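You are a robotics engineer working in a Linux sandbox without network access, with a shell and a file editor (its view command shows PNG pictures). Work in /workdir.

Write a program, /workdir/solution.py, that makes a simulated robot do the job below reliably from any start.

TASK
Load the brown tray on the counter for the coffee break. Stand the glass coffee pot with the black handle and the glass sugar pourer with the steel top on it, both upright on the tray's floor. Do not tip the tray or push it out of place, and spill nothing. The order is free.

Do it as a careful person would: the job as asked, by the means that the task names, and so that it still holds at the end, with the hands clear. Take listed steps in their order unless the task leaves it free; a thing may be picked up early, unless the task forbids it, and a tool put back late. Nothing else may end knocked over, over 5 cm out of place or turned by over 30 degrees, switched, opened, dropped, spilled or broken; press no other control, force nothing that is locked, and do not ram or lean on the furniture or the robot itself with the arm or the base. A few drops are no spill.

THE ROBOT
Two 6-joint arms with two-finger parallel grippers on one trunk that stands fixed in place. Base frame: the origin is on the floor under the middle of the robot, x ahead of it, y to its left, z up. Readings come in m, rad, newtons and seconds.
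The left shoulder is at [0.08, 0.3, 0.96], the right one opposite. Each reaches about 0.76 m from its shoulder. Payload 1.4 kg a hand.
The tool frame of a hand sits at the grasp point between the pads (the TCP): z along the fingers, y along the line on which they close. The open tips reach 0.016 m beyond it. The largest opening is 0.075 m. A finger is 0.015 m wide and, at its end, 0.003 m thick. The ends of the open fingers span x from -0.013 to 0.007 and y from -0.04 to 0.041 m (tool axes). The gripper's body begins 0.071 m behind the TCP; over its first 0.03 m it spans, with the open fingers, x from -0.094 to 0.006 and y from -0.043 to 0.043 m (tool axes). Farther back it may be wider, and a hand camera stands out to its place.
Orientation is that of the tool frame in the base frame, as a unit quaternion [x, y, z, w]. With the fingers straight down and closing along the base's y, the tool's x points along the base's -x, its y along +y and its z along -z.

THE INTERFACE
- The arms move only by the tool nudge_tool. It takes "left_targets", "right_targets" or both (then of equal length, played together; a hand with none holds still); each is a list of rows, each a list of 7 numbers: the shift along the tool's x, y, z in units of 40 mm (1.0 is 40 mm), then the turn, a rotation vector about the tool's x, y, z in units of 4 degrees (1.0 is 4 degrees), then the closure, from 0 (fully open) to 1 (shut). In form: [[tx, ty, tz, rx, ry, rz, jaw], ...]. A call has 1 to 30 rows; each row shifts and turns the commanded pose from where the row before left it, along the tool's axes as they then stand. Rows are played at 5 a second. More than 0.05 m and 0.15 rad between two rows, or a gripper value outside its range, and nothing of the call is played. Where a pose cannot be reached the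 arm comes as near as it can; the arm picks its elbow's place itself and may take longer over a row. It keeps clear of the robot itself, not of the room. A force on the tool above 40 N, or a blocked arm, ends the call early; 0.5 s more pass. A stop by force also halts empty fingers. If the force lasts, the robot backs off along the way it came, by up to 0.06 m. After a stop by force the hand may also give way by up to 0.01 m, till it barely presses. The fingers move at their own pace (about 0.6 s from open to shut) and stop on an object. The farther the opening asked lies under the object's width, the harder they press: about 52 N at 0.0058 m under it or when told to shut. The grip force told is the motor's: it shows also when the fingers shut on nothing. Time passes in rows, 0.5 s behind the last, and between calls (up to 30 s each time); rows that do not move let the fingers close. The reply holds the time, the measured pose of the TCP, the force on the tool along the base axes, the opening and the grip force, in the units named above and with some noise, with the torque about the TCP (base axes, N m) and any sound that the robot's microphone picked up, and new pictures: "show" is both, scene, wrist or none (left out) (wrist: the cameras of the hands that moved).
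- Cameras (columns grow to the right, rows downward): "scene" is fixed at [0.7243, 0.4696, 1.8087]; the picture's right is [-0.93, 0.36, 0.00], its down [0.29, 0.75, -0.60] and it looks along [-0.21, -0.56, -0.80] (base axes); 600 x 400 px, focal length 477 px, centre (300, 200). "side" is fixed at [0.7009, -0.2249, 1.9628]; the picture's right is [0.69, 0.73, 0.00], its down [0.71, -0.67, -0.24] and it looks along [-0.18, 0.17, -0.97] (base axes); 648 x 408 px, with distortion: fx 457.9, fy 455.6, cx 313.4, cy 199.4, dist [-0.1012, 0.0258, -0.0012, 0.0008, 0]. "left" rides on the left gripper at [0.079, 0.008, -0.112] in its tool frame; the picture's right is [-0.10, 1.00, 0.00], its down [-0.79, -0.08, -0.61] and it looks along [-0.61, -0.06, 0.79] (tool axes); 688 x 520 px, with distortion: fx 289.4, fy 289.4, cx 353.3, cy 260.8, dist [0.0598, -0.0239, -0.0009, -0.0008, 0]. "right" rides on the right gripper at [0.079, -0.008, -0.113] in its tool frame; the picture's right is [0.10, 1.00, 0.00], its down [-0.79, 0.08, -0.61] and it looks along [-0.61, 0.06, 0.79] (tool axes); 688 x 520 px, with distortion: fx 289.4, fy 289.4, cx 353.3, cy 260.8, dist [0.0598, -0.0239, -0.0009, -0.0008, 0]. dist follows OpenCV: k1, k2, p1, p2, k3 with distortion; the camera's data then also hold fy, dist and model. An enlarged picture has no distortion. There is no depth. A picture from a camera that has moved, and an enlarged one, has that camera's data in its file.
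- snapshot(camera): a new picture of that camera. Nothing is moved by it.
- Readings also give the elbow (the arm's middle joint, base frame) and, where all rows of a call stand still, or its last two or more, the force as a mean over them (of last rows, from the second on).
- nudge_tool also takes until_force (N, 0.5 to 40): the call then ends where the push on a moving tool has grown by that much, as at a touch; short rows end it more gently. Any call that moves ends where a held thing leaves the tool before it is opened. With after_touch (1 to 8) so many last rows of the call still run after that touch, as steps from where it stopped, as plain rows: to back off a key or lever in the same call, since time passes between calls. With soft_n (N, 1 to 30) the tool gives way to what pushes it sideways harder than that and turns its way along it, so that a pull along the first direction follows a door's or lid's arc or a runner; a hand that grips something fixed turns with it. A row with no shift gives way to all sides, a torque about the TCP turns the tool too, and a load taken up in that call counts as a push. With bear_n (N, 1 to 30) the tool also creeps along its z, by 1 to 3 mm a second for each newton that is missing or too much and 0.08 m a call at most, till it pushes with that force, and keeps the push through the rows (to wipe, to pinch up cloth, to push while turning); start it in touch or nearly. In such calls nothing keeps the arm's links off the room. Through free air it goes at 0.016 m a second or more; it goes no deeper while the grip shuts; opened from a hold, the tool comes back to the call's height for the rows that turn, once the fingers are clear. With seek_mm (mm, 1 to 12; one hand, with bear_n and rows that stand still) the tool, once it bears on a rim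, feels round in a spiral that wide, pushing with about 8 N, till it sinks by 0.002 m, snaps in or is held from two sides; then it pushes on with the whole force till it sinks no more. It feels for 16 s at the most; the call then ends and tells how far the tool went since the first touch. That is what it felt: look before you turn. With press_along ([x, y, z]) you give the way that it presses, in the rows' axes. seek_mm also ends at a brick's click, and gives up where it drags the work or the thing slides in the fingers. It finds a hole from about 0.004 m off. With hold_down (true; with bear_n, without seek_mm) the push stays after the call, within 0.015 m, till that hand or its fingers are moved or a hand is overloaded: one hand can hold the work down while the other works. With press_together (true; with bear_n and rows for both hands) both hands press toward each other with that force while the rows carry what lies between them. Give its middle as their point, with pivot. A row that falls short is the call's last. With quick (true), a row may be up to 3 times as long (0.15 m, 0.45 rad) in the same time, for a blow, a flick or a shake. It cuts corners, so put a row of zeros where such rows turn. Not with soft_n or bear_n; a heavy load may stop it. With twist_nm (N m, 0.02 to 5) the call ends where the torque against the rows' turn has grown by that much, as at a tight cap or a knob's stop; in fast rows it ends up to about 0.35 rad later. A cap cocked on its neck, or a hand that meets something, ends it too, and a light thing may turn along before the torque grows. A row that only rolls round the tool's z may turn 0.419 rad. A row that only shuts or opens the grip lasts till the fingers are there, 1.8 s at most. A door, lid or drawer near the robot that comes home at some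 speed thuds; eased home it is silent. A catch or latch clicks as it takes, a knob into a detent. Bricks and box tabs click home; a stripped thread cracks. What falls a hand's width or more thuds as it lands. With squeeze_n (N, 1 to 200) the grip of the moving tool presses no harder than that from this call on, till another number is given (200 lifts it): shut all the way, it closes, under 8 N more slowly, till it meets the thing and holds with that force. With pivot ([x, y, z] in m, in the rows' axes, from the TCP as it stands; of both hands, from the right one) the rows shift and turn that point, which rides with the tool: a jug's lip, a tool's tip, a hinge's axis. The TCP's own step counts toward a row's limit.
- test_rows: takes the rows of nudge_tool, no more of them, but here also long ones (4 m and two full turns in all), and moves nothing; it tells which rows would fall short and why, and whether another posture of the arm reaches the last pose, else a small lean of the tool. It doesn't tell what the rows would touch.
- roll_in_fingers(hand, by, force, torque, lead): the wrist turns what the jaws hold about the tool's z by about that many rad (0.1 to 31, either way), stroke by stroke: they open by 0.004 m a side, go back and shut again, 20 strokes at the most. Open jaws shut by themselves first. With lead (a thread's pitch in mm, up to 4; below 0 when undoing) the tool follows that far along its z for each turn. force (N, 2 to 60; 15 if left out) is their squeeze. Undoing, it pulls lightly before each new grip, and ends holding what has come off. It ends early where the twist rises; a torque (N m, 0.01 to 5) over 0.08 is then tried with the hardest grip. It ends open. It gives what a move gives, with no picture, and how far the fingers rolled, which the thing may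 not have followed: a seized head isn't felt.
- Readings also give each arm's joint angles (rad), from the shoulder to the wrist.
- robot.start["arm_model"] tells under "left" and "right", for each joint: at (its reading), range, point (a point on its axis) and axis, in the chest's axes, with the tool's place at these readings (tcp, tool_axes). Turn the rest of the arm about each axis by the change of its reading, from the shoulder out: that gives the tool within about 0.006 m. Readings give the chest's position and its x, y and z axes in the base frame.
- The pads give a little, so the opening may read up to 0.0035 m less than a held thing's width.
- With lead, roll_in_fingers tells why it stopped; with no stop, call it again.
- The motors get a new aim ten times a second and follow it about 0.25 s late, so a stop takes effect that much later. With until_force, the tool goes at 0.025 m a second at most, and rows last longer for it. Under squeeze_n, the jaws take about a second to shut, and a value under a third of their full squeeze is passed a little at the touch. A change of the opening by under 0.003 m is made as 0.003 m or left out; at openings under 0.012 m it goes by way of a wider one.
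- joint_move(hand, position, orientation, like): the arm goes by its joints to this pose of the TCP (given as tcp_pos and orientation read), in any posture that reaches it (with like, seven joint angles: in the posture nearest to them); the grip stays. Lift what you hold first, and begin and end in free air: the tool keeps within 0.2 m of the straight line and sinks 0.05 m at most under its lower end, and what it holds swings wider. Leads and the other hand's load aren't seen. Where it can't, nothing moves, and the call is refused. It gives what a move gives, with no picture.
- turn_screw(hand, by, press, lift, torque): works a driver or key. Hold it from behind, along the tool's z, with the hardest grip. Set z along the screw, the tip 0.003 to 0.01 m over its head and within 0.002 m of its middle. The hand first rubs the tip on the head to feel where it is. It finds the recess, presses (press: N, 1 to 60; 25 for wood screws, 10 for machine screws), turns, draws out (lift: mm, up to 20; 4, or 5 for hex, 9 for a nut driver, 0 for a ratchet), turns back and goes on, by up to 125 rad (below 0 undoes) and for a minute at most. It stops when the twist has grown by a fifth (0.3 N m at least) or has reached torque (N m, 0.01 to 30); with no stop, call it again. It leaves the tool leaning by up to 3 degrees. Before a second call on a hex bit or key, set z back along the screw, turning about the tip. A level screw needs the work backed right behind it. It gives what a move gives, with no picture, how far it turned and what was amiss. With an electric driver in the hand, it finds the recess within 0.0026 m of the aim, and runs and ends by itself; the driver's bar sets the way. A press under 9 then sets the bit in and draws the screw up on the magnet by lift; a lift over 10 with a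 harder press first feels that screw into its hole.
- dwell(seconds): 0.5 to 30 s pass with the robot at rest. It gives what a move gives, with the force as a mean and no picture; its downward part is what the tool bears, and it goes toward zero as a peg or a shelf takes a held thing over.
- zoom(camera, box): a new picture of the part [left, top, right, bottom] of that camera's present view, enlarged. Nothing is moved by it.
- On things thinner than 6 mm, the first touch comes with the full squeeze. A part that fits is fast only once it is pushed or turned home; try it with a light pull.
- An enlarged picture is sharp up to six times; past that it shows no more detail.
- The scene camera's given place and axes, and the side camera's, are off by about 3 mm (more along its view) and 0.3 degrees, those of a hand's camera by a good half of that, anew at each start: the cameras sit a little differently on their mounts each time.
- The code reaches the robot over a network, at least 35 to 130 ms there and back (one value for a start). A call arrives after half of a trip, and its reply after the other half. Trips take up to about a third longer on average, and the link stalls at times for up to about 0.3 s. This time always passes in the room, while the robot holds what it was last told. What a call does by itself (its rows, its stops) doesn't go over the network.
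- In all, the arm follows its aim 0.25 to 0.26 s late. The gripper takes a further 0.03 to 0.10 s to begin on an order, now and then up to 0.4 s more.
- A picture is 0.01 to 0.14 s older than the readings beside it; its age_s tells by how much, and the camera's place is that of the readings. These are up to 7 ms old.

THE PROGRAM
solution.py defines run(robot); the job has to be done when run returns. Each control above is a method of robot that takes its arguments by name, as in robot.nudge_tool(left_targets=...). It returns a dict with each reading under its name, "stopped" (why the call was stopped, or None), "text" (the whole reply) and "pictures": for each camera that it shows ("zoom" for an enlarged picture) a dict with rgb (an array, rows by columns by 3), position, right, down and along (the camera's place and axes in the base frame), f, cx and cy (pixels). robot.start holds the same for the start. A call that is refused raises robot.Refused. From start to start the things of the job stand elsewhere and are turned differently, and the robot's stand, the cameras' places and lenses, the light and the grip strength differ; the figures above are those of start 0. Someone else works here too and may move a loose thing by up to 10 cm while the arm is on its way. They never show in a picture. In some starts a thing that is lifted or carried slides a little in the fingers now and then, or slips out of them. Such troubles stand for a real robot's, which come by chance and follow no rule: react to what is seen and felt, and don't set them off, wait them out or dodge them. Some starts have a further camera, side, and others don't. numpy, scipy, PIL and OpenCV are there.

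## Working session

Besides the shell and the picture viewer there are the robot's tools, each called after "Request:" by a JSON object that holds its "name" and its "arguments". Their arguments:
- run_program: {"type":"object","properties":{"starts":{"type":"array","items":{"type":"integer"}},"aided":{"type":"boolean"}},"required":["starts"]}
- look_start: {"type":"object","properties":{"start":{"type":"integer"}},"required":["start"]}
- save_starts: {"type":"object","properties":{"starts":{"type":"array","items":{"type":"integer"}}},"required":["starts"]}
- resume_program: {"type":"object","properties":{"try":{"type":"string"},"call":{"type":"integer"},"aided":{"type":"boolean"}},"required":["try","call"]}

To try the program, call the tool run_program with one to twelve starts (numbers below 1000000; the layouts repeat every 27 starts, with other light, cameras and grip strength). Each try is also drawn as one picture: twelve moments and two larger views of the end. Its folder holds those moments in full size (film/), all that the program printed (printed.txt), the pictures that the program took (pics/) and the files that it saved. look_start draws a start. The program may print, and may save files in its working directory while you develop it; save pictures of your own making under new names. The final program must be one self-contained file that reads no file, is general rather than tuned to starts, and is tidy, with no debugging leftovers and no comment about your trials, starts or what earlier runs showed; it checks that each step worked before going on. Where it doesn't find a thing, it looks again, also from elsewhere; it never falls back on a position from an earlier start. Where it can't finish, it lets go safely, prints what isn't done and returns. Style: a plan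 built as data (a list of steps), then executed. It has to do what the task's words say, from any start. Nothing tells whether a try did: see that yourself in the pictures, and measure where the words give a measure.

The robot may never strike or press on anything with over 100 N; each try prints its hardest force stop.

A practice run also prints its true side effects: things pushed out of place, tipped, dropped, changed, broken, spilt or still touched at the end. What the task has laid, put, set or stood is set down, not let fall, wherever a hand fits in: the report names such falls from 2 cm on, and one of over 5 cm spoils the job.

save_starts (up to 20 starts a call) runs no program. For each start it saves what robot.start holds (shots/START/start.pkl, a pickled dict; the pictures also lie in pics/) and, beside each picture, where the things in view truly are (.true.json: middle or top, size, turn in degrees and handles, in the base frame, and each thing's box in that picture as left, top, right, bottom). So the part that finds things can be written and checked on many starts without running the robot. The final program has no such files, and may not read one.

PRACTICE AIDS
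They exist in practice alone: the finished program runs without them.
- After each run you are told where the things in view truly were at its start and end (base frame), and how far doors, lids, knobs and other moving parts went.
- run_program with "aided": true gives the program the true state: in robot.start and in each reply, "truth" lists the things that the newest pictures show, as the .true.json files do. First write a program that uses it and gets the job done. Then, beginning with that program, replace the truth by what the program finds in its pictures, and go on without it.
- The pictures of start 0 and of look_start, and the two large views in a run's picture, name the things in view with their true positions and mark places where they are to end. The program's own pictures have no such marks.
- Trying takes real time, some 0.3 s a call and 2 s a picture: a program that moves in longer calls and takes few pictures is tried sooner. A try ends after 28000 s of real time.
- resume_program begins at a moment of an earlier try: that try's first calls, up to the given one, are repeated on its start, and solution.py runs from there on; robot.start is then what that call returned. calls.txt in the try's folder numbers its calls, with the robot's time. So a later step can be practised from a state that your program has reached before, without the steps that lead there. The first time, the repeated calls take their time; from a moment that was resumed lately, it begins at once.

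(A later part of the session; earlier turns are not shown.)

View /workdir/view/a.png

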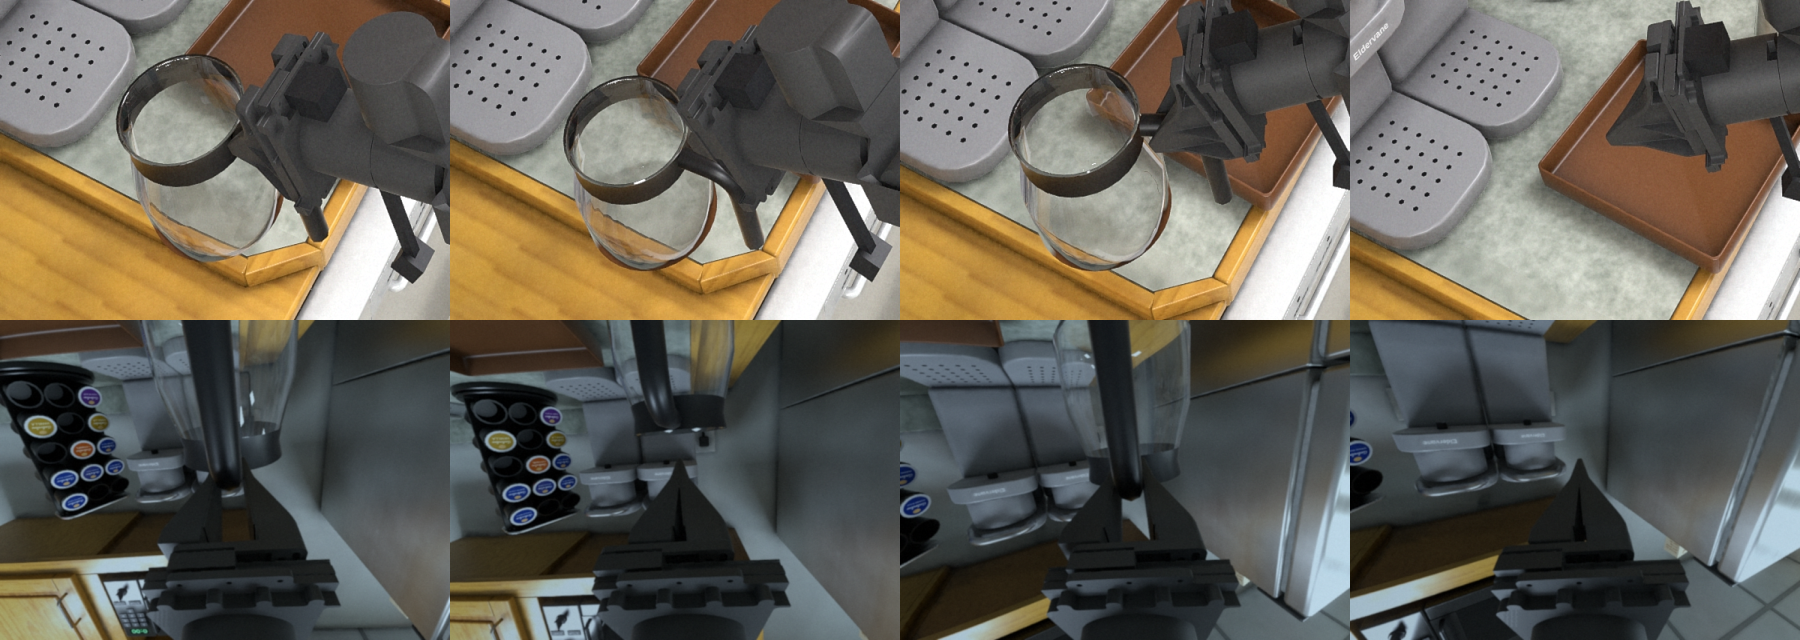

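```bash
cd /workdir; ls; ls dev runs; wc -l dev/*.py; cat dev/vision.py
```

```text
dev
pics
runs
shots
solution.py
start0
view
dev:
arm.py
base.py
calib.py
calib2.py
cam.py
draw.py
exp_common.py
kin.py
logs.py
mont.py
rec.py
rect.py
t1.py
t2.py
t3.py
vision.py

runs:
003_start10
003_start5
004_start10
004_start5
005_start10
006_start10
007_start0
007_start1
007_start15
007_start19
007_start24
007_start28
007_start4
007_start7
008_start7
  110 dev/arm.py
   39 dev/base.py
   52 dev/calib.py
   50 dev/calib2.py
   13 dev/cam.py
   18 dev/draw.py
   21 dev/exp_common.py
   38 dev/kin.py
   14 dev/logs.py
   14 dev/mont.py
   14 dev/rec.py
   24 dev/rect.py
   15 dev/t1.py
   18 dev/t2.py
   24 dev/t3.py
  355 dev/vision.py
  819 total
import itertools

import cv2
import numpy as np
from scipy.spatial.transform import Rotation

# ---------------------------------------------------------------- geometry

UP = np.array([0.0, 0.0, 1.0])


def turn(vector):
    return Rotation.from_rotvec(vector).as_matrix()


def turn_of(matrix):
    return Rotation.from_matrix(matrix).as_rotvec()


def unit(v):
    return v / (np.linalg.norm(v, axis=-1, keepdims=True) + 1e-12)


def radial(angle):
    return np.stack([np.cos(angle), np.sin(angle), np.zeros_like(angle)], -1)


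class Pose:
    """A rigid frame: its origin and its axes (as columns)."""

    def __init__(self, at, axes):
        self.at, self.axes = np.array(at, float), np.array(axes, float)

    def __matmul__(self, other):
        return Pose(self.place(other.at), self.axes @ other.axes)

    def inverse(self):
        return Pose(-self.at @ self.axes, self.axes.T)

    def place(self, points):
        return np.asarray(points) @ self.axes.T + self.at

    def moved(self, shift, twist=(0, 0, 0)):
        return Pose(self.at + shift, turn(twist) @ self.axes)

    def swung(self, twist, pivot):
        return Pose(pivot + turn(twist) @ (self.at - pivot), turn(twist) @ self.axes)

    def offset(self, other):
        """The shift and twist that lead from `other` to this frame."""
        return np.r_[self.at - other.at, turn_of(self.axes @ other.axes.T)]

    @property
    def yaw(self):
        return np.arctan2(self.axes[1, 0], self.axes[0, 0])

    @property
    def lean(self):
        return np.arccos(np.clip(self.axes[2, 2], -1, 1))


def standing(x, y, z, yaw=0.0):
    return Pose([x, y, z], turn(UP * yaw))


# ---------------------------------------------------------------- shapes
# A shape has its origin in the middle of its foot. Its outline, as seen from `eye`, is an array
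# of edge samples: point, tangent, way into the thing, and the change of colour along that way.

ANY = np.zeros(3)
DARK = -np.ones(3) / 3
PALE = np.ones(3) / 3
BROWN = np.array([1.2, -1.0, -0.6])


def edges(points, tangents, inward, contrast):
    return np.stack(np.broadcast_arrays(points, tangents, inward, contrast), 1)


def ring(radius, height, count, eye, contrast=ANY, inward=None):
    """Samples of a level circle, and which of them face the eye."""
    out = radial((np.arange(count) + 0.5) * 2 * np.pi / count)
    points = out * radius + UP * height
    facing = ((eye - points) * out).sum(1) > 0
    return edges(points, np.cross(UP, out), -out if inward is None else inward, contrast), facing


def flanks(low, high, count, eye, contrast=ANY):
    """The two silhouette lines of a cone between two (radius, height) pairs."""
    slope = (high[0] - low[0]) / (high[1] - low[1])
    cosine = (low[0] + slope * (eye[2] - low[1])) / max(np.hypot(*eye[:2]), 1e-6)
    if abs(cosine) > 0.95:
        return np.zeros((0, 4, 3))
    out = radial(np.arctan2(eye[1], eye[0]) + np.repeat([1, -1], count) * np.arccos(cosine))
    share = np.tile((np.arange(count) + 0.5) / count, 2)[:, None]
    profile = np.array(low) + share * np.subtract(high, low)
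    return edges(out * profile[:, :1] + UP * profile[:, 1:], out * slope + UP, -out, contrast)


COLLAR_LOW, COLLAR_WAIST, COLLAR_TOP, COLLAR_WALL = (0.0507, 0.1148), (0.0478, 0.126), (0.0511, 0.143), 0.0027
TUBE = 0.0084
HANDLE = np.array([[0.052, 0, 0.1338], [0.080, 0, 0.1338], [0.088, 0, 0.1314], [0.095, 0, 0.1268],
                   [0.100, 0, 0.119], [0.1018, 0, 0.110], [0.1078, 0, 0.0315]])


def spine(line, count):
    run = np.r_[0, np.cumsum(np.linalg.norm(np.diff(line, axis=0), axis=1))]
    at = np.linspace(0, run[-1], count + 1)
    knots = np.stack([np.interp(at, run, column) for column in line.T], 1)
    return (knots[1:] + knots[:-1]) / 2, unit(np.diff(knots, axis=0))


def collar_outline(eye):
    parts = [flanks(COLLAR_LOW, COLLAR_WAIST, 3, eye, DARK), flanks(COLLAR_WAIST, COLLAR_TOP, 3, eye, DARK)]
    for (radius, height), way in ((COLLAR_TOP, -1), (COLLAR_LOW, 1)):
        samples, facing = ring(radius, height, 48, eye, DARK)
        inner = facing == ((eye[2] - height) * way < 0)
        samples[inner, 0] += COLLAR_WALL * samples[inner, 2]
        samples[inner, 2] *= -1
        samples[:, 2] = 0.1 * samples[:, 2] + way * UP
        parts.append(samples[~behind_collar(samples[:, 0], eye, 0.01)])
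    return np.concatenate(parts)


def behind_collar(points, eye, beyond):
    """Whether the sight line through each point meets the collar farther than `beyond` from it."""
    ray = unit(eye - points)
    a, b = (ray[:, :2] ** 2).sum(1) + 1e-9, (points[:, :2] * ray[:, :2]).sum(1)
    root = b * b - a * ((points[:, :2] ** 2).sum(1) - COLLAR_WAIST[0] ** 2)
    run = (-b[:, None] + np.sqrt(np.abs(root))[:, None] * [-1, 1]) / a[:, None]
    height = points[:, 2:] + run * ray[:, 2:]
    inside = (height > COLLAR_LOW[1] - 0.001) & (height < COLLAR_TOP[1] + 0.001) & (np.abs(run) > beyond)
    return (root > 0) & inside.any(1)


def pot_outline(eye):
    middle, along = spine(HANDLE, 28)
    ray = unit(eye - middle)
    side = unit(np.cross(along, ray))
    parts = []
    for step in range(8):
        out = side * np.cos(step * np.pi / 4) + np.cross(ray, side) * np.sin(step * np.pi / 4)
        parts.append(edges(middle + TUBE * out, np.cross(ray, out), -out, DARK)[:None if step % 4 == 0 else 16])
    tip, facing = ring(TUBE, 0.0, 12, eye - HANDLE[-1], DARK, UP)
    tip[:, 0] += HANDLE[-1]
    handle = np.concatenate(parts + [tip[facing == (eye[2] > HANDLE[-1, 2])]])
    samples = np.concatenate([collar_outline(eye), handle[~behind_collar(handle[:, 0], eye, 0.0)]])
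    gaps = np.linalg.norm(np.cross(middle[:-2] - samples[:, :1], unit(eye - samples[:, :1])), axis=2)
    return samples[gaps.min(1) > 0.96 * TUBE]


GLASS_FOOT, GLASS_LOW, GLASS_HIGH = (0.032, 0.0), (0.0341, 0.004), (0.0295, 0.09)
SUGAR_LOW, SUGAR_TOP = (0.0299, 0.0044), (0.0277, 0.0857)
CAP_LOW, CAP_HIGH, CAP_TOP, CAP_HOLE = (0.0268, 0.1148), (0.0271, 0.125), (0.0132, 0.135), (0.0029, 0.135)


def near_half(circle, count, eye, contrast=ANY, inward=None):
    samples, facing = ring(*circle, count, eye, contrast, inward)
    return samples[facing]


def pourer_outline(eye):
    parts = [flanks(SUGAR_LOW, SUGAR_TOP, 14, eye), flanks(CAP_LOW, CAP_HIGH, 3, eye),
             near_half(SUGAR_LOW, 44, eye, PALE, UP), near_half(SUGAR_TOP, 36, eye), near_half(CAP_LOW, 32, eye)]
    if eye[2] > 0.3:
        parts += [flanks(GLASS_LOW, GLASS_HIGH, 8, eye), ring(*CAP_HIGH, 36, eye)[0],
                  ring(*CAP_TOP, 16, eye)[0], ring(*CAP_HOLE, 8, eye, DARK)[0]]
    else:
        parts += [near_half(CAP_HIGH, 32, eye), near_half(GLASS_FOOT, 28, eye, DARK, UP)]
    return np.concatenate(parts)


TRAY_HALF, TRAY_HEIGHT, TRAY_WALL, TRAY_FLOOR = np.array([0.11, 0.10]), 0.03, 0.004, 0.007


def tray_outline(eye):
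    parts = []
    for index, out in enumerate(radial(np.arange(4) * np.pi / 2)):
        along = np.cross(UP, out)
        half, length = TRAY_HALF[index % 2], TRAY_HALF[1 - index % 2] - 0.012
        line = out * half + np.linspace(-length, length, 22)[:, None] * along
        if eye @ out > half:
            parts.append(edges(line, along, UP - out, BROWN))
        else:
            parts.append(edges(line + UP * TRAY_HEIGHT, along, -UP - out, BROWN))
    return np.concatenate(parts)


# ---------------------------------------------------------------- pictures

class View:
    """A picture with its camera, ready for matching edges."""

    def __init__(self, picture, blur=1.0):
        self.camera = Pose(picture["position"], np.array([picture[k] for k in ("right", "down", "along")]).T)
        self.focal = np.array([picture["f"], picture.get("fy", picture["f"])])
        self.centre = np.array([picture["cx"], picture["cy"]]) - 0.5
        self.dist = np.array(picture.get("dist", np.zeros(5)))
        self.rgb = np.asarray(picture["rgb"])
        self.size = np.array(self.rgb.shape[1::-1])
        self.hidden = np.zeros(self.rgb.shape[:2], np.uint8)
        shade = cv2.GaussianBlur(np.log(self.rgb.astype(np.float32) + 20), (0, 0), blur)
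        self.slopes = [cv2.Sobel(shade, cv2.CV_32F, *order) * blur / 8 for order in ((1, 0), (0, 1))]
        self.maps = {}

    def project(self, points):
        local = (points - self.camera.at) @ self.camera.axes
        x, y = np.moveaxis(local[..., :2] / np.maximum(local[..., 2:], 0.01), -1, 0)
        k1, k2, p1, p2, k3 = self.dist
        r = np.minimum(x * x + y * y, 2.5)
        scale = 1 + r * (k1 + r * (k2 + r * k3))
        bent = [x * scale + 2 * p1 * x * y + p2 * (r + 2 * x * x), y * scale + p1 * (r + 2 * y * y) + 2 * p2 * x * y]
        return np.stack(bent, -1) * self.focal + self.centre

    def ray(self, pixel):
        matrix = np.array([[self.focal[0], 0, self.centre[0]], [0, self.focal[1], self.centre[1]], [0, 0, 1]])
        flat = cv2.undistortPoints(np.reshape(pixel, (1, 1, 2)).astype(float), matrix, self.dist).ravel()
        return unit(self.camera.axes @ np.r_[flat, 1])

    def hide(self, points):
        hull = cv2.convexHull(np.clip(self.project(points), -5000, 5000).astype(np.int32))
        cv2.fillConvexPoly(self.hidden, hull, 1)

    def shows(self, pixels):
        inside = ((pixels > 2) & (pixels < self.size - 3)).all(-1)
        column, row = np.moveaxis(np.clip(pixels, 0, self.size - 1).astype(int), -1, 0)
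        return inside & (self.hidden[row, column] == 0)

    def trace(self, outline, pose):
        """The outline's samples, their pixels and their inward normals in the picture."""
        samples = outline(pose.inverse().place(self.camera.at))
        pixels = self.project(pose.place(samples[:, 0]))
        along, inward = (self.project(pose.place(samples[:, 0] + 1e-4 * samples[:, k])) - pixels for k in (1, 2))
        normals = unit(along[:, ::-1] * [1, -1])
        return samples, pixels, normals * np.where((normals * inward).sum(1) < 0, -1, 1)[:, None]


def edge_strength(slopes, normals, contrast):
    """How steeply the colour changes along the normals as it should, and how much that is like an edge."""
    across = slopes[0] * normals[..., :1] + slopes[1] * normals[..., 1:]
    along = slopes[1] * normals[..., :1] - slopes[0] * normals[..., 1:]
    known = np.abs(contrast).sum(-1) > 0
    wanted = np.where(known, np.maximum((across * contrast).sum(-1), 0), np.sqrt((across ** 2).mean(-1)))
    stray = np.where(known, (along * contrast).sum(-1) ** 2, (along ** 2).mean(-1))
    return wanted, wanted ** 2 / (wanted ** 2 + 6 * stray + 0.02 ** 2)


WAYS = 24


def likeness_maps(view, contrast):
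    """For each direction of the normal, how much each pixel is like such an edge, above its surroundings."""
    key = tuple(contrast)
    if key not in view.maps:
        maps = []
        for normal in radial(np.arange(WAYS) * 2 * np.pi / WAYS)[:, :2].astype(np.float32):
            like = edge_strength(view.slopes, normal, contrast.astype(np.float32))[1]
            maps.append((like - 0.7 * cv2.blur(like, (15, 15))) * (view.hidden == 0))
        view.maps[key] = np.pad(np.array(maps, np.float32), ((0, 0), (1, 1), (1, 1)))
    return view.maps[key]


def slide(view, outline, pose, reach, stride=1):
    """Slides the outline over the picture; gives the best score and the shift in pixels."""
    samples, pixels, normals = view.trace(outline, pose)
    ways = np.round(np.arctan2(normals[:, 1], normals[:, 0]) * WAYS / (2 * np.pi)).astype(int) % WAYS
    shifts = np.arange(-reach, reach + 1, stride)
    columns, rows = (np.clip(np.round(pixels[:, k, None]).astype(int) + shifts + 1, 0, view.size[k] + 1) for k in (0, 1))
    score = np.zeros((len(shifts), len(shifts)))
    for contrast in np.unique(samples[:, 3], axis=0):
        pick = (samples[:, 3] == contrast).all(1)
        score += likeness_maps(view, contrast)[ways[pick, None, None], rows[pick, :, None], columns[pick, None, :]].sum(0)
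    row, column = np.unravel_index(score.argmax(), score.shape)
    return score[row, column] / len(samples), np.array([shifts[column], shifts[row]])


def slid(view, outline, pose, reach, level, stride=1):
    """The best score and pose near `pose`: at the same height if `level`, else at the same distance."""
    middle = pose.place(UP * 0.07)
    distance = np.linalg.norm(middle - view.camera.at)
    score, shift = slide(view, outline, pose, int(np.ceil(reach * view.focal[0] / distance)), stride)
    ray = view.ray(view.project(middle) + shift)
    if level:
        return score, pose.moved(view.camera.at - middle + ray * (middle[2] - view.camera.at[2]) / min(ray[2], -0.05))
    return score, pose.swung(np.cross(unit(middle - view.camera.at), ray), view.camera.at)


def nearest_edges(view, outline, pose, reach):
    """For each visible sample: its point, normal, the pixel of the best edge near it and how good that is."""
    samples, pixels, normals = view.trace(outline, pose)
    seen = view.shows(pixels) & view.shows(pixels - 3 * normals)
    share = seen.mean()
    samples, pixels, normals = samples[seen], pixels[seen], normals[seen]
    if not seen.any():
        return samples[:, 0], normals, pixels, np.zeros(0), share
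    steps = np.arange(-reach - 0.5, reach + 0.75, 0.5)
    grid = (pixels[:, None] + steps[:, None] * normals[:, None]).astype(np.float32)
    slopes = [cv2.remap(slope, grid[..., 0], grid[..., 1], cv2.INTER_CUBIC) for slope in view.slopes]
    steep, like = edge_strength(slopes, normals[:, None], samples[:, None, 3])
    peaks = (steep[:, 1:-1] >= steep[:, :-2]) & (steep[:, 1:-1] > steep[:, 2:])
    merit = peaks * like[:, 1:-1] * steep[:, 1:-1] ** 0.25 * np.exp(-(steps[1:-1] / reach) ** 2)
    index, best = np.arange(len(pixels)), merit.argmax(1) + 1
    before, peak, after = (steep[index, best + k] for k in (-1, 0, 1))
    fine = np.clip(0.25 * (after - before) / np.maximum(2 * peak - before - after, 1e-9), -0.25, 0.25)
    found = pixels + (steps[best] + fine)[:, None] * normals
    return samples[:, 0], normals, found, like[index, best] * (merit.max(1) > 0), share


class Fit:
    def __init__(self, pose, quality, share, spread):
        self.pose, self.quality, self.share, self.spread = pose, quality, share, spread


def refine(view, outline, pose, prior, leeway, reaches=(5, 4, 3, 2, 2)):
    """Fits the pose to the edges. `leeway` is how far each shift and twist may stray from `prior`."""
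    leeway = np.asarray(leeway, float)
    for reach in reaches:
        points, normals, found, like, share = nearest_edges(view, outline, pose, reach)
        if len(points) < 12:
            return Fit(pose, 0.0, share, leeway)

        def misses(step):
            return ((view.project(pose.moved(step[:3], step[3:]).place(points)) - found) * normals).sum(1)

        for _ in range(3):
            miss = misses(np.zeros(6))
            slope = np.stack([(misses(step) - miss) / 1e-5 for step in 1e-5 * np.eye(6)], 1)
            weight = like / (1 + (miss / (0.35 * reach)) ** 2) ** 2 / 2.0
            stiffness = slope.T @ (weight[:, None] * slope) + np.diag(leeway ** -2.0)
            step = -np.linalg.solve(stiffness, slope.T @ (weight * miss) + pose.offset(prior) / leeway ** 2)
            pose = pose.moved(step[:3], step[3:])
    quality = (like * np.exp(-(miss / 1.5) ** 2)).mean()
    return Fit(pose, quality, share, np.sqrt(np.diag(np.linalg.inv(stiffness))))


def hide_gripper(view, tool, opening):
    for side in (1, -1):
        tip = [[x, side * (opening / 2 + y), 0.018] for x in (-0.015, 0.002) for y in (-0.002, 0.005)]
        root = [[x, side * (opening / 2 + y), -0.062] for x in (-0.09, 0.008) for y in (-0.003, 0.033)]
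        view.hide(tool.place(tip + root))
    view.hide(tool.place([[x, y, z] for x in (-0.09, 0.008) for y in (-0.07, 0.07) for z in (-0.06, -0.1)]))


def match_close(view, outline, guess, spans, reach):
    """Fits a thing in a hand camera's picture. `spans`: the rolls, pitches, yaws and ranges to start from."""
    middle = guess.place(UP * 0.07)
    ahead = unit(middle - view.camera.at)
    across = unit(np.cross(UP, ahead))
    starts = [slid(view, outline, guess.swung(np.radians(roll * ahead + pitch * across + yaw * UP), middle)
                   .moved(ahead * farther), reach, False, 2)
              for roll, pitch, yaw, farther in itertools.product(*spans)]
    starts.sort(key=lambda start: -start[0])
    leeway = [0.03, 0.03, 0.03, 0.08, 0.08, 0.1]
    fits = [refine(view, outline, pose, guess, leeway, (6, 5, 4, 3, 2, 2)) for _, pose in starts[:6]]
    return max(fits, key=lambda fit: fit.quality)
```

```bash
cd /workdir; cat dev/arm.py dev/exp_common.py dev/rec.py dev/logs.py dev/draw.py dev/mont.py
```

```text
# ---------------------------------------------------------------- arms

STIFFNESS = np.array([80.0, 80.0, 80.0, 20.0, 20.0, 20.0])


def tool_axes(heading, tilt):
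    """Fingers pointing along `heading`, raised by `tilt` from straight down, closing level."""
    return turn(UP * heading) @ turn([0, -tilt, 0]) @ np.diag([-1.0, 1.0, -1.0])


class Arm:
    """One arm. `read` is what its motors tell, `skew` leads from there to where the tool truly is."""

    def __init__(self, robot, side):
        self.robot, self.side = robot, side
        model = robot.start["arm_model"][side]
        chest = Pose(robot.start["chest position"], np.transpose(robot.start["chest axes"]))
        self.used = np.linalg.norm(model["axis"], axis=1) > 0.5
        self.rest, self.limits, points, axes = (np.array(model[k])[self.used] for k in ("at", "range", "point", "axis"))
        self.points, self.joint_axes = chest.place(points), unit(axes @ chest.axes.T)
        self.rest_tool = chest @ Pose(model["tcp"], np.transpose(model["tool_axes"]))
        self.skew, self.jaw = standing(0, 0, 0), 0.0
        self.take(robot.start)
        self.aim = self.read

    def take(self, reply):
        self.reply = reply
        value = {key[len(self.side) + 1:]: item for key, item in reply.items() if key.startswith(self.side + "_")}
        self.read = Pose(value["tcp_pos"], Rotation.from_quat(value["orientation"]).as_matrix())
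        self.angles = np.array(value["joint angles"])[self.used]
        self.opening, self.force = value["width"], np.array(value["contact_force"])

    @property
    def pose(self):
        return self.read @ self.skew

    def forward(self, angles):
        """The tool's pose, the joints' places and the Jacobian at these angles."""
        frame, places, axes = standing(0, 0, 0), [], []
        for point, axis, spin in zip(self.points, self.joint_axes, turn(self.joint_axes * (angles - self.rest)[:, None])):
            places.append(frame.place(point))
            axes.append(frame.axes @ axis)
            frame = frame @ Pose(point - spin @ point, spin)
        tool = frame @ self.rest_tool
        return tool, np.array(places), np.vstack([np.cross(axes, tool.at - places).T, np.transpose(axes)])

    def solve(self, goal, angles=None):
        """Joint angles for a tool pose, and by how far they miss it."""
        angles, weights = self.angles if angles is None else angles, np.repeat([1.0, 0.2], 3)
        for _ in range(40):
            tool, _, jacobian = self.forward(angles)
            miss, jacobian = goal.offset(tool) * weights, jacobian * weights[:, None]
            if np.linalg.norm(miss) < 3e-4:
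                break
            step = jacobian.T @ np.linalg.solve(jacobian @ jacobian.T + 1e-4 * np.eye(6), miss)
            angles = np.clip(angles + step * min(1, 0.4 / np.abs(step).max()), *self.limits.T)
        return angles, np.linalg.norm(miss)

    def aim_for(self, goal, weight=0.0, centre=(0, 0, 0)):
        """The command that brings the tool to `goal` while it bears `weight` at `centre` (tool frame)."""
        wanted = goal @ self.skew.inverse()
        if not weight:
            return wanted
        jacobian = self.forward(self.solve(wanted)[0])[2]
        lift = np.r_[UP, np.cross(goal.axes @ centre, UP)] * weight
        extra = jacobian @ (jacobian.T @ lift / STIFFNESS)
        return wanted.moved(extra[:3], extra[3:])

    def play(self, aims, pace=0.03, rest=0, **options):
        """Moves the command through `aims`, easing in and out. Gives why it was stopped, if it was."""
        knots = [self.aim, *aims]
        legs = [b.offset(a) for a, b in zip(knots, knots[1:])]
        run = np.r_[0, np.cumsum([max(np.linalg.norm(leg[:3]) / pace, np.linalg.norm(leg[3:]) / 0.1, 1e-6) for leg in legs])]
        count = int(np.ceil(1.3 * run[-1]))
        share = np.arange(1, count + 1) / count
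        rows = []
        for at in run[-1] * (share - 0.3 * np.sin(2 * np.pi * share) / (2 * np.pi)):
            index = min(np.searchsorted(run, at), len(legs)) - 1
            step = legs[index] * (at - run[index]) / (run[index + 1] - run[index])
            aim = knots[index].moved(step[:3], step[3:])
            local = self.aim.inverse() @ aim
            rows.append([*(local.at / 0.04).tolist(), *(np.degrees(turn_of(local.axes)) / 4).tolist(), self.jaw])
            self.aim = aim
        rows += [[0.0] * 6 + [self.jaw]] * rest
        for first in range(0, len(rows), 30):
            self.take(self.robot.nudge_tool(**{self.side + "_targets": rows[first:first + 30]}, **options))
            if self.reply["stopped"]:
                self.aim = self.read
                return self.reply["stopped"]
        return None

    def trim(self, goal, within=0.0015, tries=3):
        """Takes out what friction and load leave between the tool and `goal`."""
        for _ in range(tries):
            miss = goal.offset(self.pose)
            if np.linalg.norm(miss[:3]) < within and np.linalg.norm(miss[3:]) < 10 * within:
                break
            self.play([self.aim.moved(miss[:3], miss[3:])], 0.01)

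    def grip(self, jaw, **options):
        self.jaw = jaw
        return self.play([self.aim], rest=1, **options)

    def view(self):
        view = View(self.robot.snapshot(camera=self.side)["pictures"][self.side], 1.2)
        hide_gripper(view, self.read, self.opening)
        view.camera = self.pose @ self.read.inverse() @ view.camera
        return view
np.set_printoptions(precision=1,suppress=True,linewidth=200)
U=np.array([1e3,1e3,1e3,57.3,57.3,57.3])
def truth(r,name):
    for o in r.get('truth',[]):
        if o['name']==name: return o
def true_pose(o):
    y=np.radians(o['yaw']); c=np.array(o['centre'])
    if o['name']=='glass carafe': c=c-.03*radial(np.array(y))
    return standing(c[0],c[1],o['foot_top_z'][0],y)
def zoom_at(robot,cam,pt,rad):
    v=View(robot.start['pictures'][cam]); u=v.project(np.array(pt)); r=v.focal[0]*rad/np.linalg.norm(pt-v.camera.at)
    return robot.zoom(camera=cam,box=[int(max(0,u[0]-r)),int(max(0,u[1]-r)),int(min(v.size[0],u[0]+r)),int(min(v.size[1],u[1]+r))])
def ready(arms):
    for h in arms:
        y=h.read.at[1]
        h.play([Pose([min(.36,h.read.at[0]),y,1.0],h.read.axes),Pose([.36,y,1.03],tool_axes(0,np.radians(65)))],.035)
WIDE=([-5,-2.5,0,2.5,5],[-4,0,4],[-4,-2,0,2,4],[-.008,.008]); NARROW=([0],[-2,0,2],[-2,0,2],[0])
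def look(h,out,t,wide):
    f=match_close(h.view(),out,t,WIDE if wide else NARROW,.045 if wide else .015)
    h.skew=h.read.inverse()@t@f.pose.inverse()@h.pose
    print('   look q %.2f skew'%f.quality,h.pose.offset(h.read)*U)
import pickle as _pk, cv2 as _cv
class Rec:
    def __init__(s,robot):
        s._r=robot; s.start=robot.start; s.Refused=robot.Refused; s._f=open('log.pkl','wb'); s.tag=''; s.last_truth=robot.start.get('truth'); s._put('start',{},robot.start)
    def _put(s,name,kw,r):
        r=dict(r)
        r['pictures']={c:{k:(_cv.imencode('.png',v)[1] if k=='rgb' else v) for k,v in p.items()} for c,p in r.get('pictures',{}).items()}
        _pk.dump((s.tag,name,kw,r),s._f); s._f.flush()
    def __getattr__(s,name):
        def call(**kw):
            r=getattr(s._r,name)(**kw); s._put(name,kw,r)
            if r.get('truth'): s.last_truth=r['truth']
            return r
        return call
import pickle, cv2
def read(d,decode=True):
    out=[]
    with open(d+'/log.pkl','rb') as f:
        while True:
            try: e=pickle.load(f)
            except EOFError: break
            if decode:
                for p in e[3]['pictures'].values(): p['rgb']=cv2.imdecode(p['rgb'],1)
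            out.append(e)
    return out
def truth(r,name):
    for o in r.get('truth',[]):
        if o['name']==name: return o
import cv2, numpy as np
from vision import *
def draw(view,outline,pose,scale=1,crop=None,img=None):
    im=cv2.resize(view.rgb[:,:,::-1].copy(),None,fx=scale,fy=scale,interpolation=cv2.INTER_CUBIC) if img is None else img
    if img is None:
        cs,_=cv2.findContours(cv2.resize(view.hidden,None,fx=scale,fy=scale,interpolation=0),cv2.RETR_LIST,1); cv2.drawContours(im,cs,-1,(255,0,0),1)
    s,p,n=view.trace(outline,pose)
    for a,b in zip((p+.5)*scale-.5,n):
        if np.abs(a).max()>1e4: continue
        cv2.line(im,tuple((a*16).astype(int)),tuple(((a+3*b)*16).astype(int)),(0,0,255),1,cv2.LINE_AA,4)
        cv2.circle(im,tuple((a*16).astype(int)),16,(0,255,0),-1,cv2.LINE_AA,4)
    if crop:
        c=((p.min(0)+p.max(0))/2*scale).astype(int); im=cv2.getRectSubPix(im,(crop,crop),(float(c[0]),float(c[1])))
    return im
def true_pose(o):
    y=np.radians(o['yaw']); c=np.array(o['centre'])
    if o['name']=='glass carafe': c=c-.03*radial(np.array(y))
    return standing(c[0],c[1],o['foot_top_z'][0],y)
import sys, cv2, numpy as np
def mont(ims, cols, out, size=None):
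    if size is None:
        size=(max(i.shape[1] for i in ims), max(i.shape[0] for i in ims))
        ims=[cv2.copyMakeBorder(i,0,size[1]-i.shape[0],0,size[0]-i.shape[1],cv2.BORDER_CONSTANT) for i in ims]
    else:
        ims=[cv2.resize(i,size,interpolation=cv2.INTER_AREA if i.shape[1]>size[0] else cv2.INTER_CUBIC) for i in ims]
    while len(ims)%cols: ims.append(np.zeros_like(ims[0]))
    cv2.imwrite(out,np.vstack([np.hstack(ims[r:r+cols]) for r in range(0,len(ims),cols)]))
if __name__=='__main__':
    out=sys.argv[1]; cols=int(sys.argv[2]); w=int(sys.argv[3])
    ims=[cv2.imread(f) for f in sys.argv[4:]]
    if w: ims=[cv2.resize(i,(w,int(w*i.shape[0]/i.shape[1])),interpolation=cv2.INTER_AREA if i.shape[1]>w else cv2.INTER_CUBIC) for i in ims]
    mont(ims,cols,out)
```

```bash
cd /workdir; sed -n '/^def run/,$p' solution.py; cat runs/008_start7/printed.txt | cut -c1-220; cat runs/008_start7/calls.txt | cut -c1-200 | tail -70
```

```text
def run(robot):
    robot=Rec(robot); L=Arm(robot,'left'); ready([L]); name='glass carafe'; first=True
    for r,z,tilt in ((.072,.134,75),(.072,.130,65),(.080,.125,70),(.072,.134,85),(.095,.095,65)):
        print('GRASP',r,z,tilt); robot.tag=f'{r} {z} {tilt}'
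        grasp=Pose([r,0,z],tool_axes(np.pi,np.radians(tilt)))
        for back in (.11,.06,.06):
            t=true_pose(truth(robot.snapshot(camera='scene'),name))
            g=(t@grasp).moved(t.axes[:,0]*back); L.play([L.aim_for(g)],.025); L.trim(g,.003,1)
            t=true_pose(truth(robot.snapshot(camera='scene'),name)); look(L,pot_outline,t,first); first=False
        g=t@grasp; L.play([L.aim.moved(g.at-L.pose.at)],.012); L.trim(g); look(L,pot_outline,t,False); L.trim(g)
        L.grip(1.0); held=L.pose.inverse()@t; aim0=L.aim; g=L.pose
        def report(tag):
            f=match_close(L.view(),pot_outline,L.pose@held,([0],[-6,-3,0,3],[0],[0]),.02)
            o=truth(zoom_at(robot,'scene',(L.pose@held).place([.03,0,.07]),.13),name)
            d=f.pose.offset(L.pose@held)*U
            print('  ',tag,'w',L.opening,'F',L.force,'lag',L.read.offset(L.aim)*U,'q %.2f inhand'%f.quality,d[3:],'est lean %.1f'%np.degrees(f.pose.lean),'TRUE tilt',o['tilt'],'foot',o['foot_top_z'][0],'dq',np.degrees(L.angles-L.solve(L.aim)[0]))
        report('shut')
        c=held.place([.005,0,.07]); up=g.moved(UP*.05)
        L.play([L.aim_for(g.moved(UP*.005),4.5,c),L.aim_for(up,4.5,c)],.008); report('lift')
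        L.trim(up,.003,2); report('trim')
        L.play([L.aim.moved([0,-.05,0]),L.aim],.015,rest=10); report('sway')
        L.play([L.aim.moved(-UP*.045),aim0],.008); report('down')
        L.grip(0.0); L.play([L.aim.moved(t.axes[:,0]*.09)],.02)
GRASP 0.072 0.134 75
   look q 0.68 skew [  3.    2.9 -22.6   4.9   4.    0.3]
   look q 0.67 skew [  5.9  -0.4 -23.7   4.6   4.1   0.4]
   look q 0.67 skew [  6.2  -0.3 -23.8   4.5   4.1   0.4]
   look q 0.56 skew [  6.7  -1.1 -23.    4.1   4.3   0.3]
   shut w 0.0174 F [-2.6  0.2  0.3] lag [-2.4 -1.1  0.3 -0.2 -0.1  0. ] q 0.55 inhand [0.  0.1 0. ] est lean 0.1 TRUE tilt 0 foot 0.91 dq [ 0.3 -0.4  0.6 -0.2  0.3  0.1]
   lift w 0.0174 F [-0.5  0.7 -7.1] lag [ -3.5  -0.8 -54.7   1.4   8.6  -0.1] q 0.50 inhand [-0.1  3.2 -0.3] est lean 4.7 TRUE tilt 5 foot 0.935 dq [ 0.2  2.   2.3  4.4 -0.1 -0.1]
   trim w 0.0174 F [-3.9  0.8 -4.1] lag [ -0.2   0.8 -12.2   0.2   1.7  -0.1] q 0.52 inhand [-0.1  3.  -0.3] est lean 4.8 TRUE tilt 5 foot 0.935 dq [-0.2  0.7  0.5  0.5 -0.3  0. ]
   sway w 0.0174 F [ 4.6 -1.4 -1.4] lag [  2.9  -0.3 -16.2   0.1   2.1   0.1] q 0.52 inhand [-0.   3.2 -0.1] est lean 5.4 TRUE tilt 6 foot 0.929 dq [ 0.   1.7 -0.   0.5  0.1  0.2]
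   down w 0.0174 F [-0.4 -1.5  0.9] lag [ 5.4 -0.6  7.3 -0.5 -1.   0.1] q 0.53 inhand [ 0.1  3.2 -0.1] est lean 2.3 TRUE tilt 3 foot 0.909 dq [-0.   0.7 -1.3 -0.4  0.   0.3]
GRASP 0.072 0.13 65
   look q 0.74 skew [ -0.7   2.3 -20.9   4.9   4.4   0.1]
   look q 0.62 skew [  1.1   0.2 -21.2   4.6   4.1  -0.1]
   look q 0.69 skew [ -1.    0.9 -22.1   4.6   4.3  -0.2]
   look q 0.62 skew [  3.6  -0.7 -20.2   4.5   4.4   0.2]
   shut w 0.0176 F [ 3.5 -1.   1.2] lag [15.3 -1.8 24.7 -1.  -5.4  0.1] q 0.60 inhand [0.2 0.6 0.2] est lean 0.6 TRUE tilt 0 foot 0.91 dq [-0.   0.4 -1.7 -4.2  0.   0.2]
   lift w 0.0 F [-0.2 -0.3  0.6] lag [0. 0. 0. 0. 0. 0.] q 0.16 inhand [ 1.8 -0.2 -4. ] est lean 11.4 TRUE tilt 0 foot 0.91 dq [-0.  -0.  -0.2  0.2 -0.   0.1]
   trim w 0.0 F [-7.   1.1 -4.7] lag [-0.6  0.6  1.7 -0.  -0.4 -0.1] q 0.25 inhand [-1.1 -1.1 -0.9] est lean 1.2 TRUE tilt 0 foot 0.91 dq [-0.2 -0.3  0.4 -0.4 -0.4 -0.1]
   sway w 0.0 F [ 4.1 -1.5  3. ] lag [ 2.2 -1.1 -3.  -0.3  0.4  0.2] q 0.24 inhand [-0.8 -1.1 -1.8] est lean 0.9 TRUE tilt 0 foot 0.91 dq [ 0.1  0.8 -0.4  0.1  0.1  0.4]
   down w 0.0 F [ 0.6 -1.1  3.1] lag [ 2.8  1.8  8.9 -0.2 -1.6  0.8] q 0.30 inhand [ 0.4  2.8 -1.4] est lean 6.7 TRUE tilt 0 foot 0.91 dq [-0.  -0.4 -0.3 -1.   0.6  0.2]
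GRASP 0.08 0.125 70
   look q 0.68 skew [  0.7   5.7 -15.    7.    3.9  -0.4]
   look q 0.72 skew [ -0.3   1.9 -15.8   6.5   4.4  -0.9]
   look q 0.71 skew [  0.    1.9 -17.1   6.4   4.5  -0.9]
   look q 0.66 skew [  0.7   0.3 -17.5   5.8   4.8  -0.7]
   shut w 0.0171 F [ 1.8 -0.4 -0.5] lag [ 2.1 -1.5 -4.  -0.1  0.2 -0.1] q 0.67 inhand [-0.4  1.1  0.2] est lean 1.2 TRUE tilt 0 foot 0.91 dq [ 0.   0.8 -0.3 -0.2 -0.1  0.1]
   lift w 0.0171 F [ 0.3  0.  -7.1] lag [ -3.   -0.4 -42.2   2.3   6.7  -0.8] q 0.63 inhand [-0.2  0.8  0.1] est lean 1.6 TRUE tilt 1 foot 0.949 dq [ 0.   2.   1.8  3.2 -0.9  0. ]
   trim w 0.0171 F [ 3.  -1.6 -5.2] lag [ -2.9  -0.8 -43.2   2.4   7.2  -0.9] q 0.64 inhand [-0.1  0.5  0.2] est lean 1.0 TRUE tilt 1 foot 0.955 dq [-0.2  2.3  1.4  3.9 -1.1 -0. ]
   sway w 0.0 F [ 0.3 -0.7  1.1] lag [0. 0. 0. 0. 0. 0.] q 0.15 inhand [ 3.1 -3.2  0.4] est lean 9.6 TRUE tilt 92 foot -0.051 dq [0. 0. 0. 0. 0. 0.]
   down w 0.0 F [ 5.8 -4.   1.6] lag [ 1.  -1.7 -2.3 -0.1 -0.1  0.1] q 0.12 inhand [ 1.5 -2.1 -1.9] est lean 2.8 TRUE tilt 92 foot -0.051 dq [ 0.1  0.4  0.  -0.4 -0.   0.2]
GRASP 0.072 0.134 85
   look q 0.00 skew [   7.9   22.3 -104.9   20.    39.3    3.2]
   look q 0.00 skew [ -72.3  107.9 -116.7  -54.3   18.6   23.8]
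   look q 0.00 skew [ -81.9  158.3 -117.1  -55.2   21.2   25. ]
   look q 0.00 skew [-116.3  199.  -115.9  -58.    19.1   28.9]
Traceback (most recent call last):
  File "solution.py", line 517, in run
    report('shut')
    ~~~~~~^^^^^^^^
  File "solution.py", line 514, in report
    o=truth(zoom_at(robot,'scene',(L.pose@held).place([.03,0,.07]),.13),name)
            ~~~~~~~^^^^^^^^^^^^^^^^^^^^^^^^^^^^^^^^^^^^^^^^^^^^^^^^^^^^
  File "solution.py", line 491, in zoom_at
    return robot.zoom(camera=cam,box=[int(max(0,u[0]-r)),int(max(0,u[1]-r)),int(min(v.size[0],u[0]+r)),int(min(v.size[1],u[1]+r))])
           ~~~~~~~~~~^^^^^^^^^^^^^^^^^^^^^^^^^^^^^^^^^^^^^^^^^^^^^^^^^^^^^^^^^^^^^^^^^^^^^^^^^^^^^^^^^^^^^^^^^^^^^^^^^^^^^^^^^^^^^^
  File "solution.py", line 476, in call
    r=getattr(s._r,name)(**kw); s._put(name,kw,r)
Refused: 468 is not a number from 0 to 400
120 121.1 s nudge_tool
121 121.2 s snapshot
122 121.2 s snapshot
123 122.0 s snapshot
124 128.6 s nudge_tool
125 130.5 s nudge_tool
126 135.4 s nudge_tool
127 136.2 s nudge_tool
128 136.9 s nudge_tool
129 137.7 s nudge_tool
130 138.4 s nudge_tool
131 139.2 s nudge_tool
132 139.2 s snapshot
133 139.3 s snapshot
134 140.1 s snapshot
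135 142.7 s nudge_tool
136 143.4 s nudge_tool
137 144.2 s nudge_tool
138 148.2 s nudge_tool
139 149.0 s nudge_tool
140 149.7 s nudge_tool
141 150.5 s nudge_tool
142 151.2 s nudge_tool
143 152.2 s nudge_tool
144 152.2 s snapshot
145 152.3 s snapshot
146 154.0 s nudge_tool
147 154.8 s nudge_tool
148 155.5 s nudge_tool
149 156.3 s nudge_tool
150 157.2 s nudge_tool
151 158.0 s nudge_tool
152 158.8 s nudge_tool
153 160.0 s nudge_tool
154 160.8 s nudge_tool
155 161.5 s nudge_tool
156 162.3 s nudge_tool
157 163.0 s nudge_tool
158 163.8 s nudge_tool
159 164.5 s nudge_tool
160 165.3 s nudge_tool
161 166.0 s nudge_tool
162 166.8 s nudge_tool
163 167.6 s nudge_tool
164 168.3 s nudge_tool
165 169.1 s nudge_tool
166 169.9 s nudge_tool
167 170.7 s nudge_tool
168 171.4 s nudge_tool
169 171.5 s snapshot
170 173.0 s nudge_tool
171 173.8 s nudge_tool
172 174.6 s nudge_tool
173 175.3 s nudge_tool
174 176.1 s nudge_tool
175 176.8 s nudge_tool
176 177.6 s nudge_tool
177 178.3 s nudge_tool
178 179.1 s nudge_tool
179 179.9 s nudge_tool
180 180.7 s nudge_tool
181 181.6 s nudge_tool
182 182.4 s nudge_tool
183 183.1 s nudge_tool
184 183.9 s nudge_tool
185 184.7 s nudge_tool
186 185.4 s nudge_tool
187 186.2 s nudge_tool
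188 187.5 s nudge_tool
189 187.5 s snapshot
```

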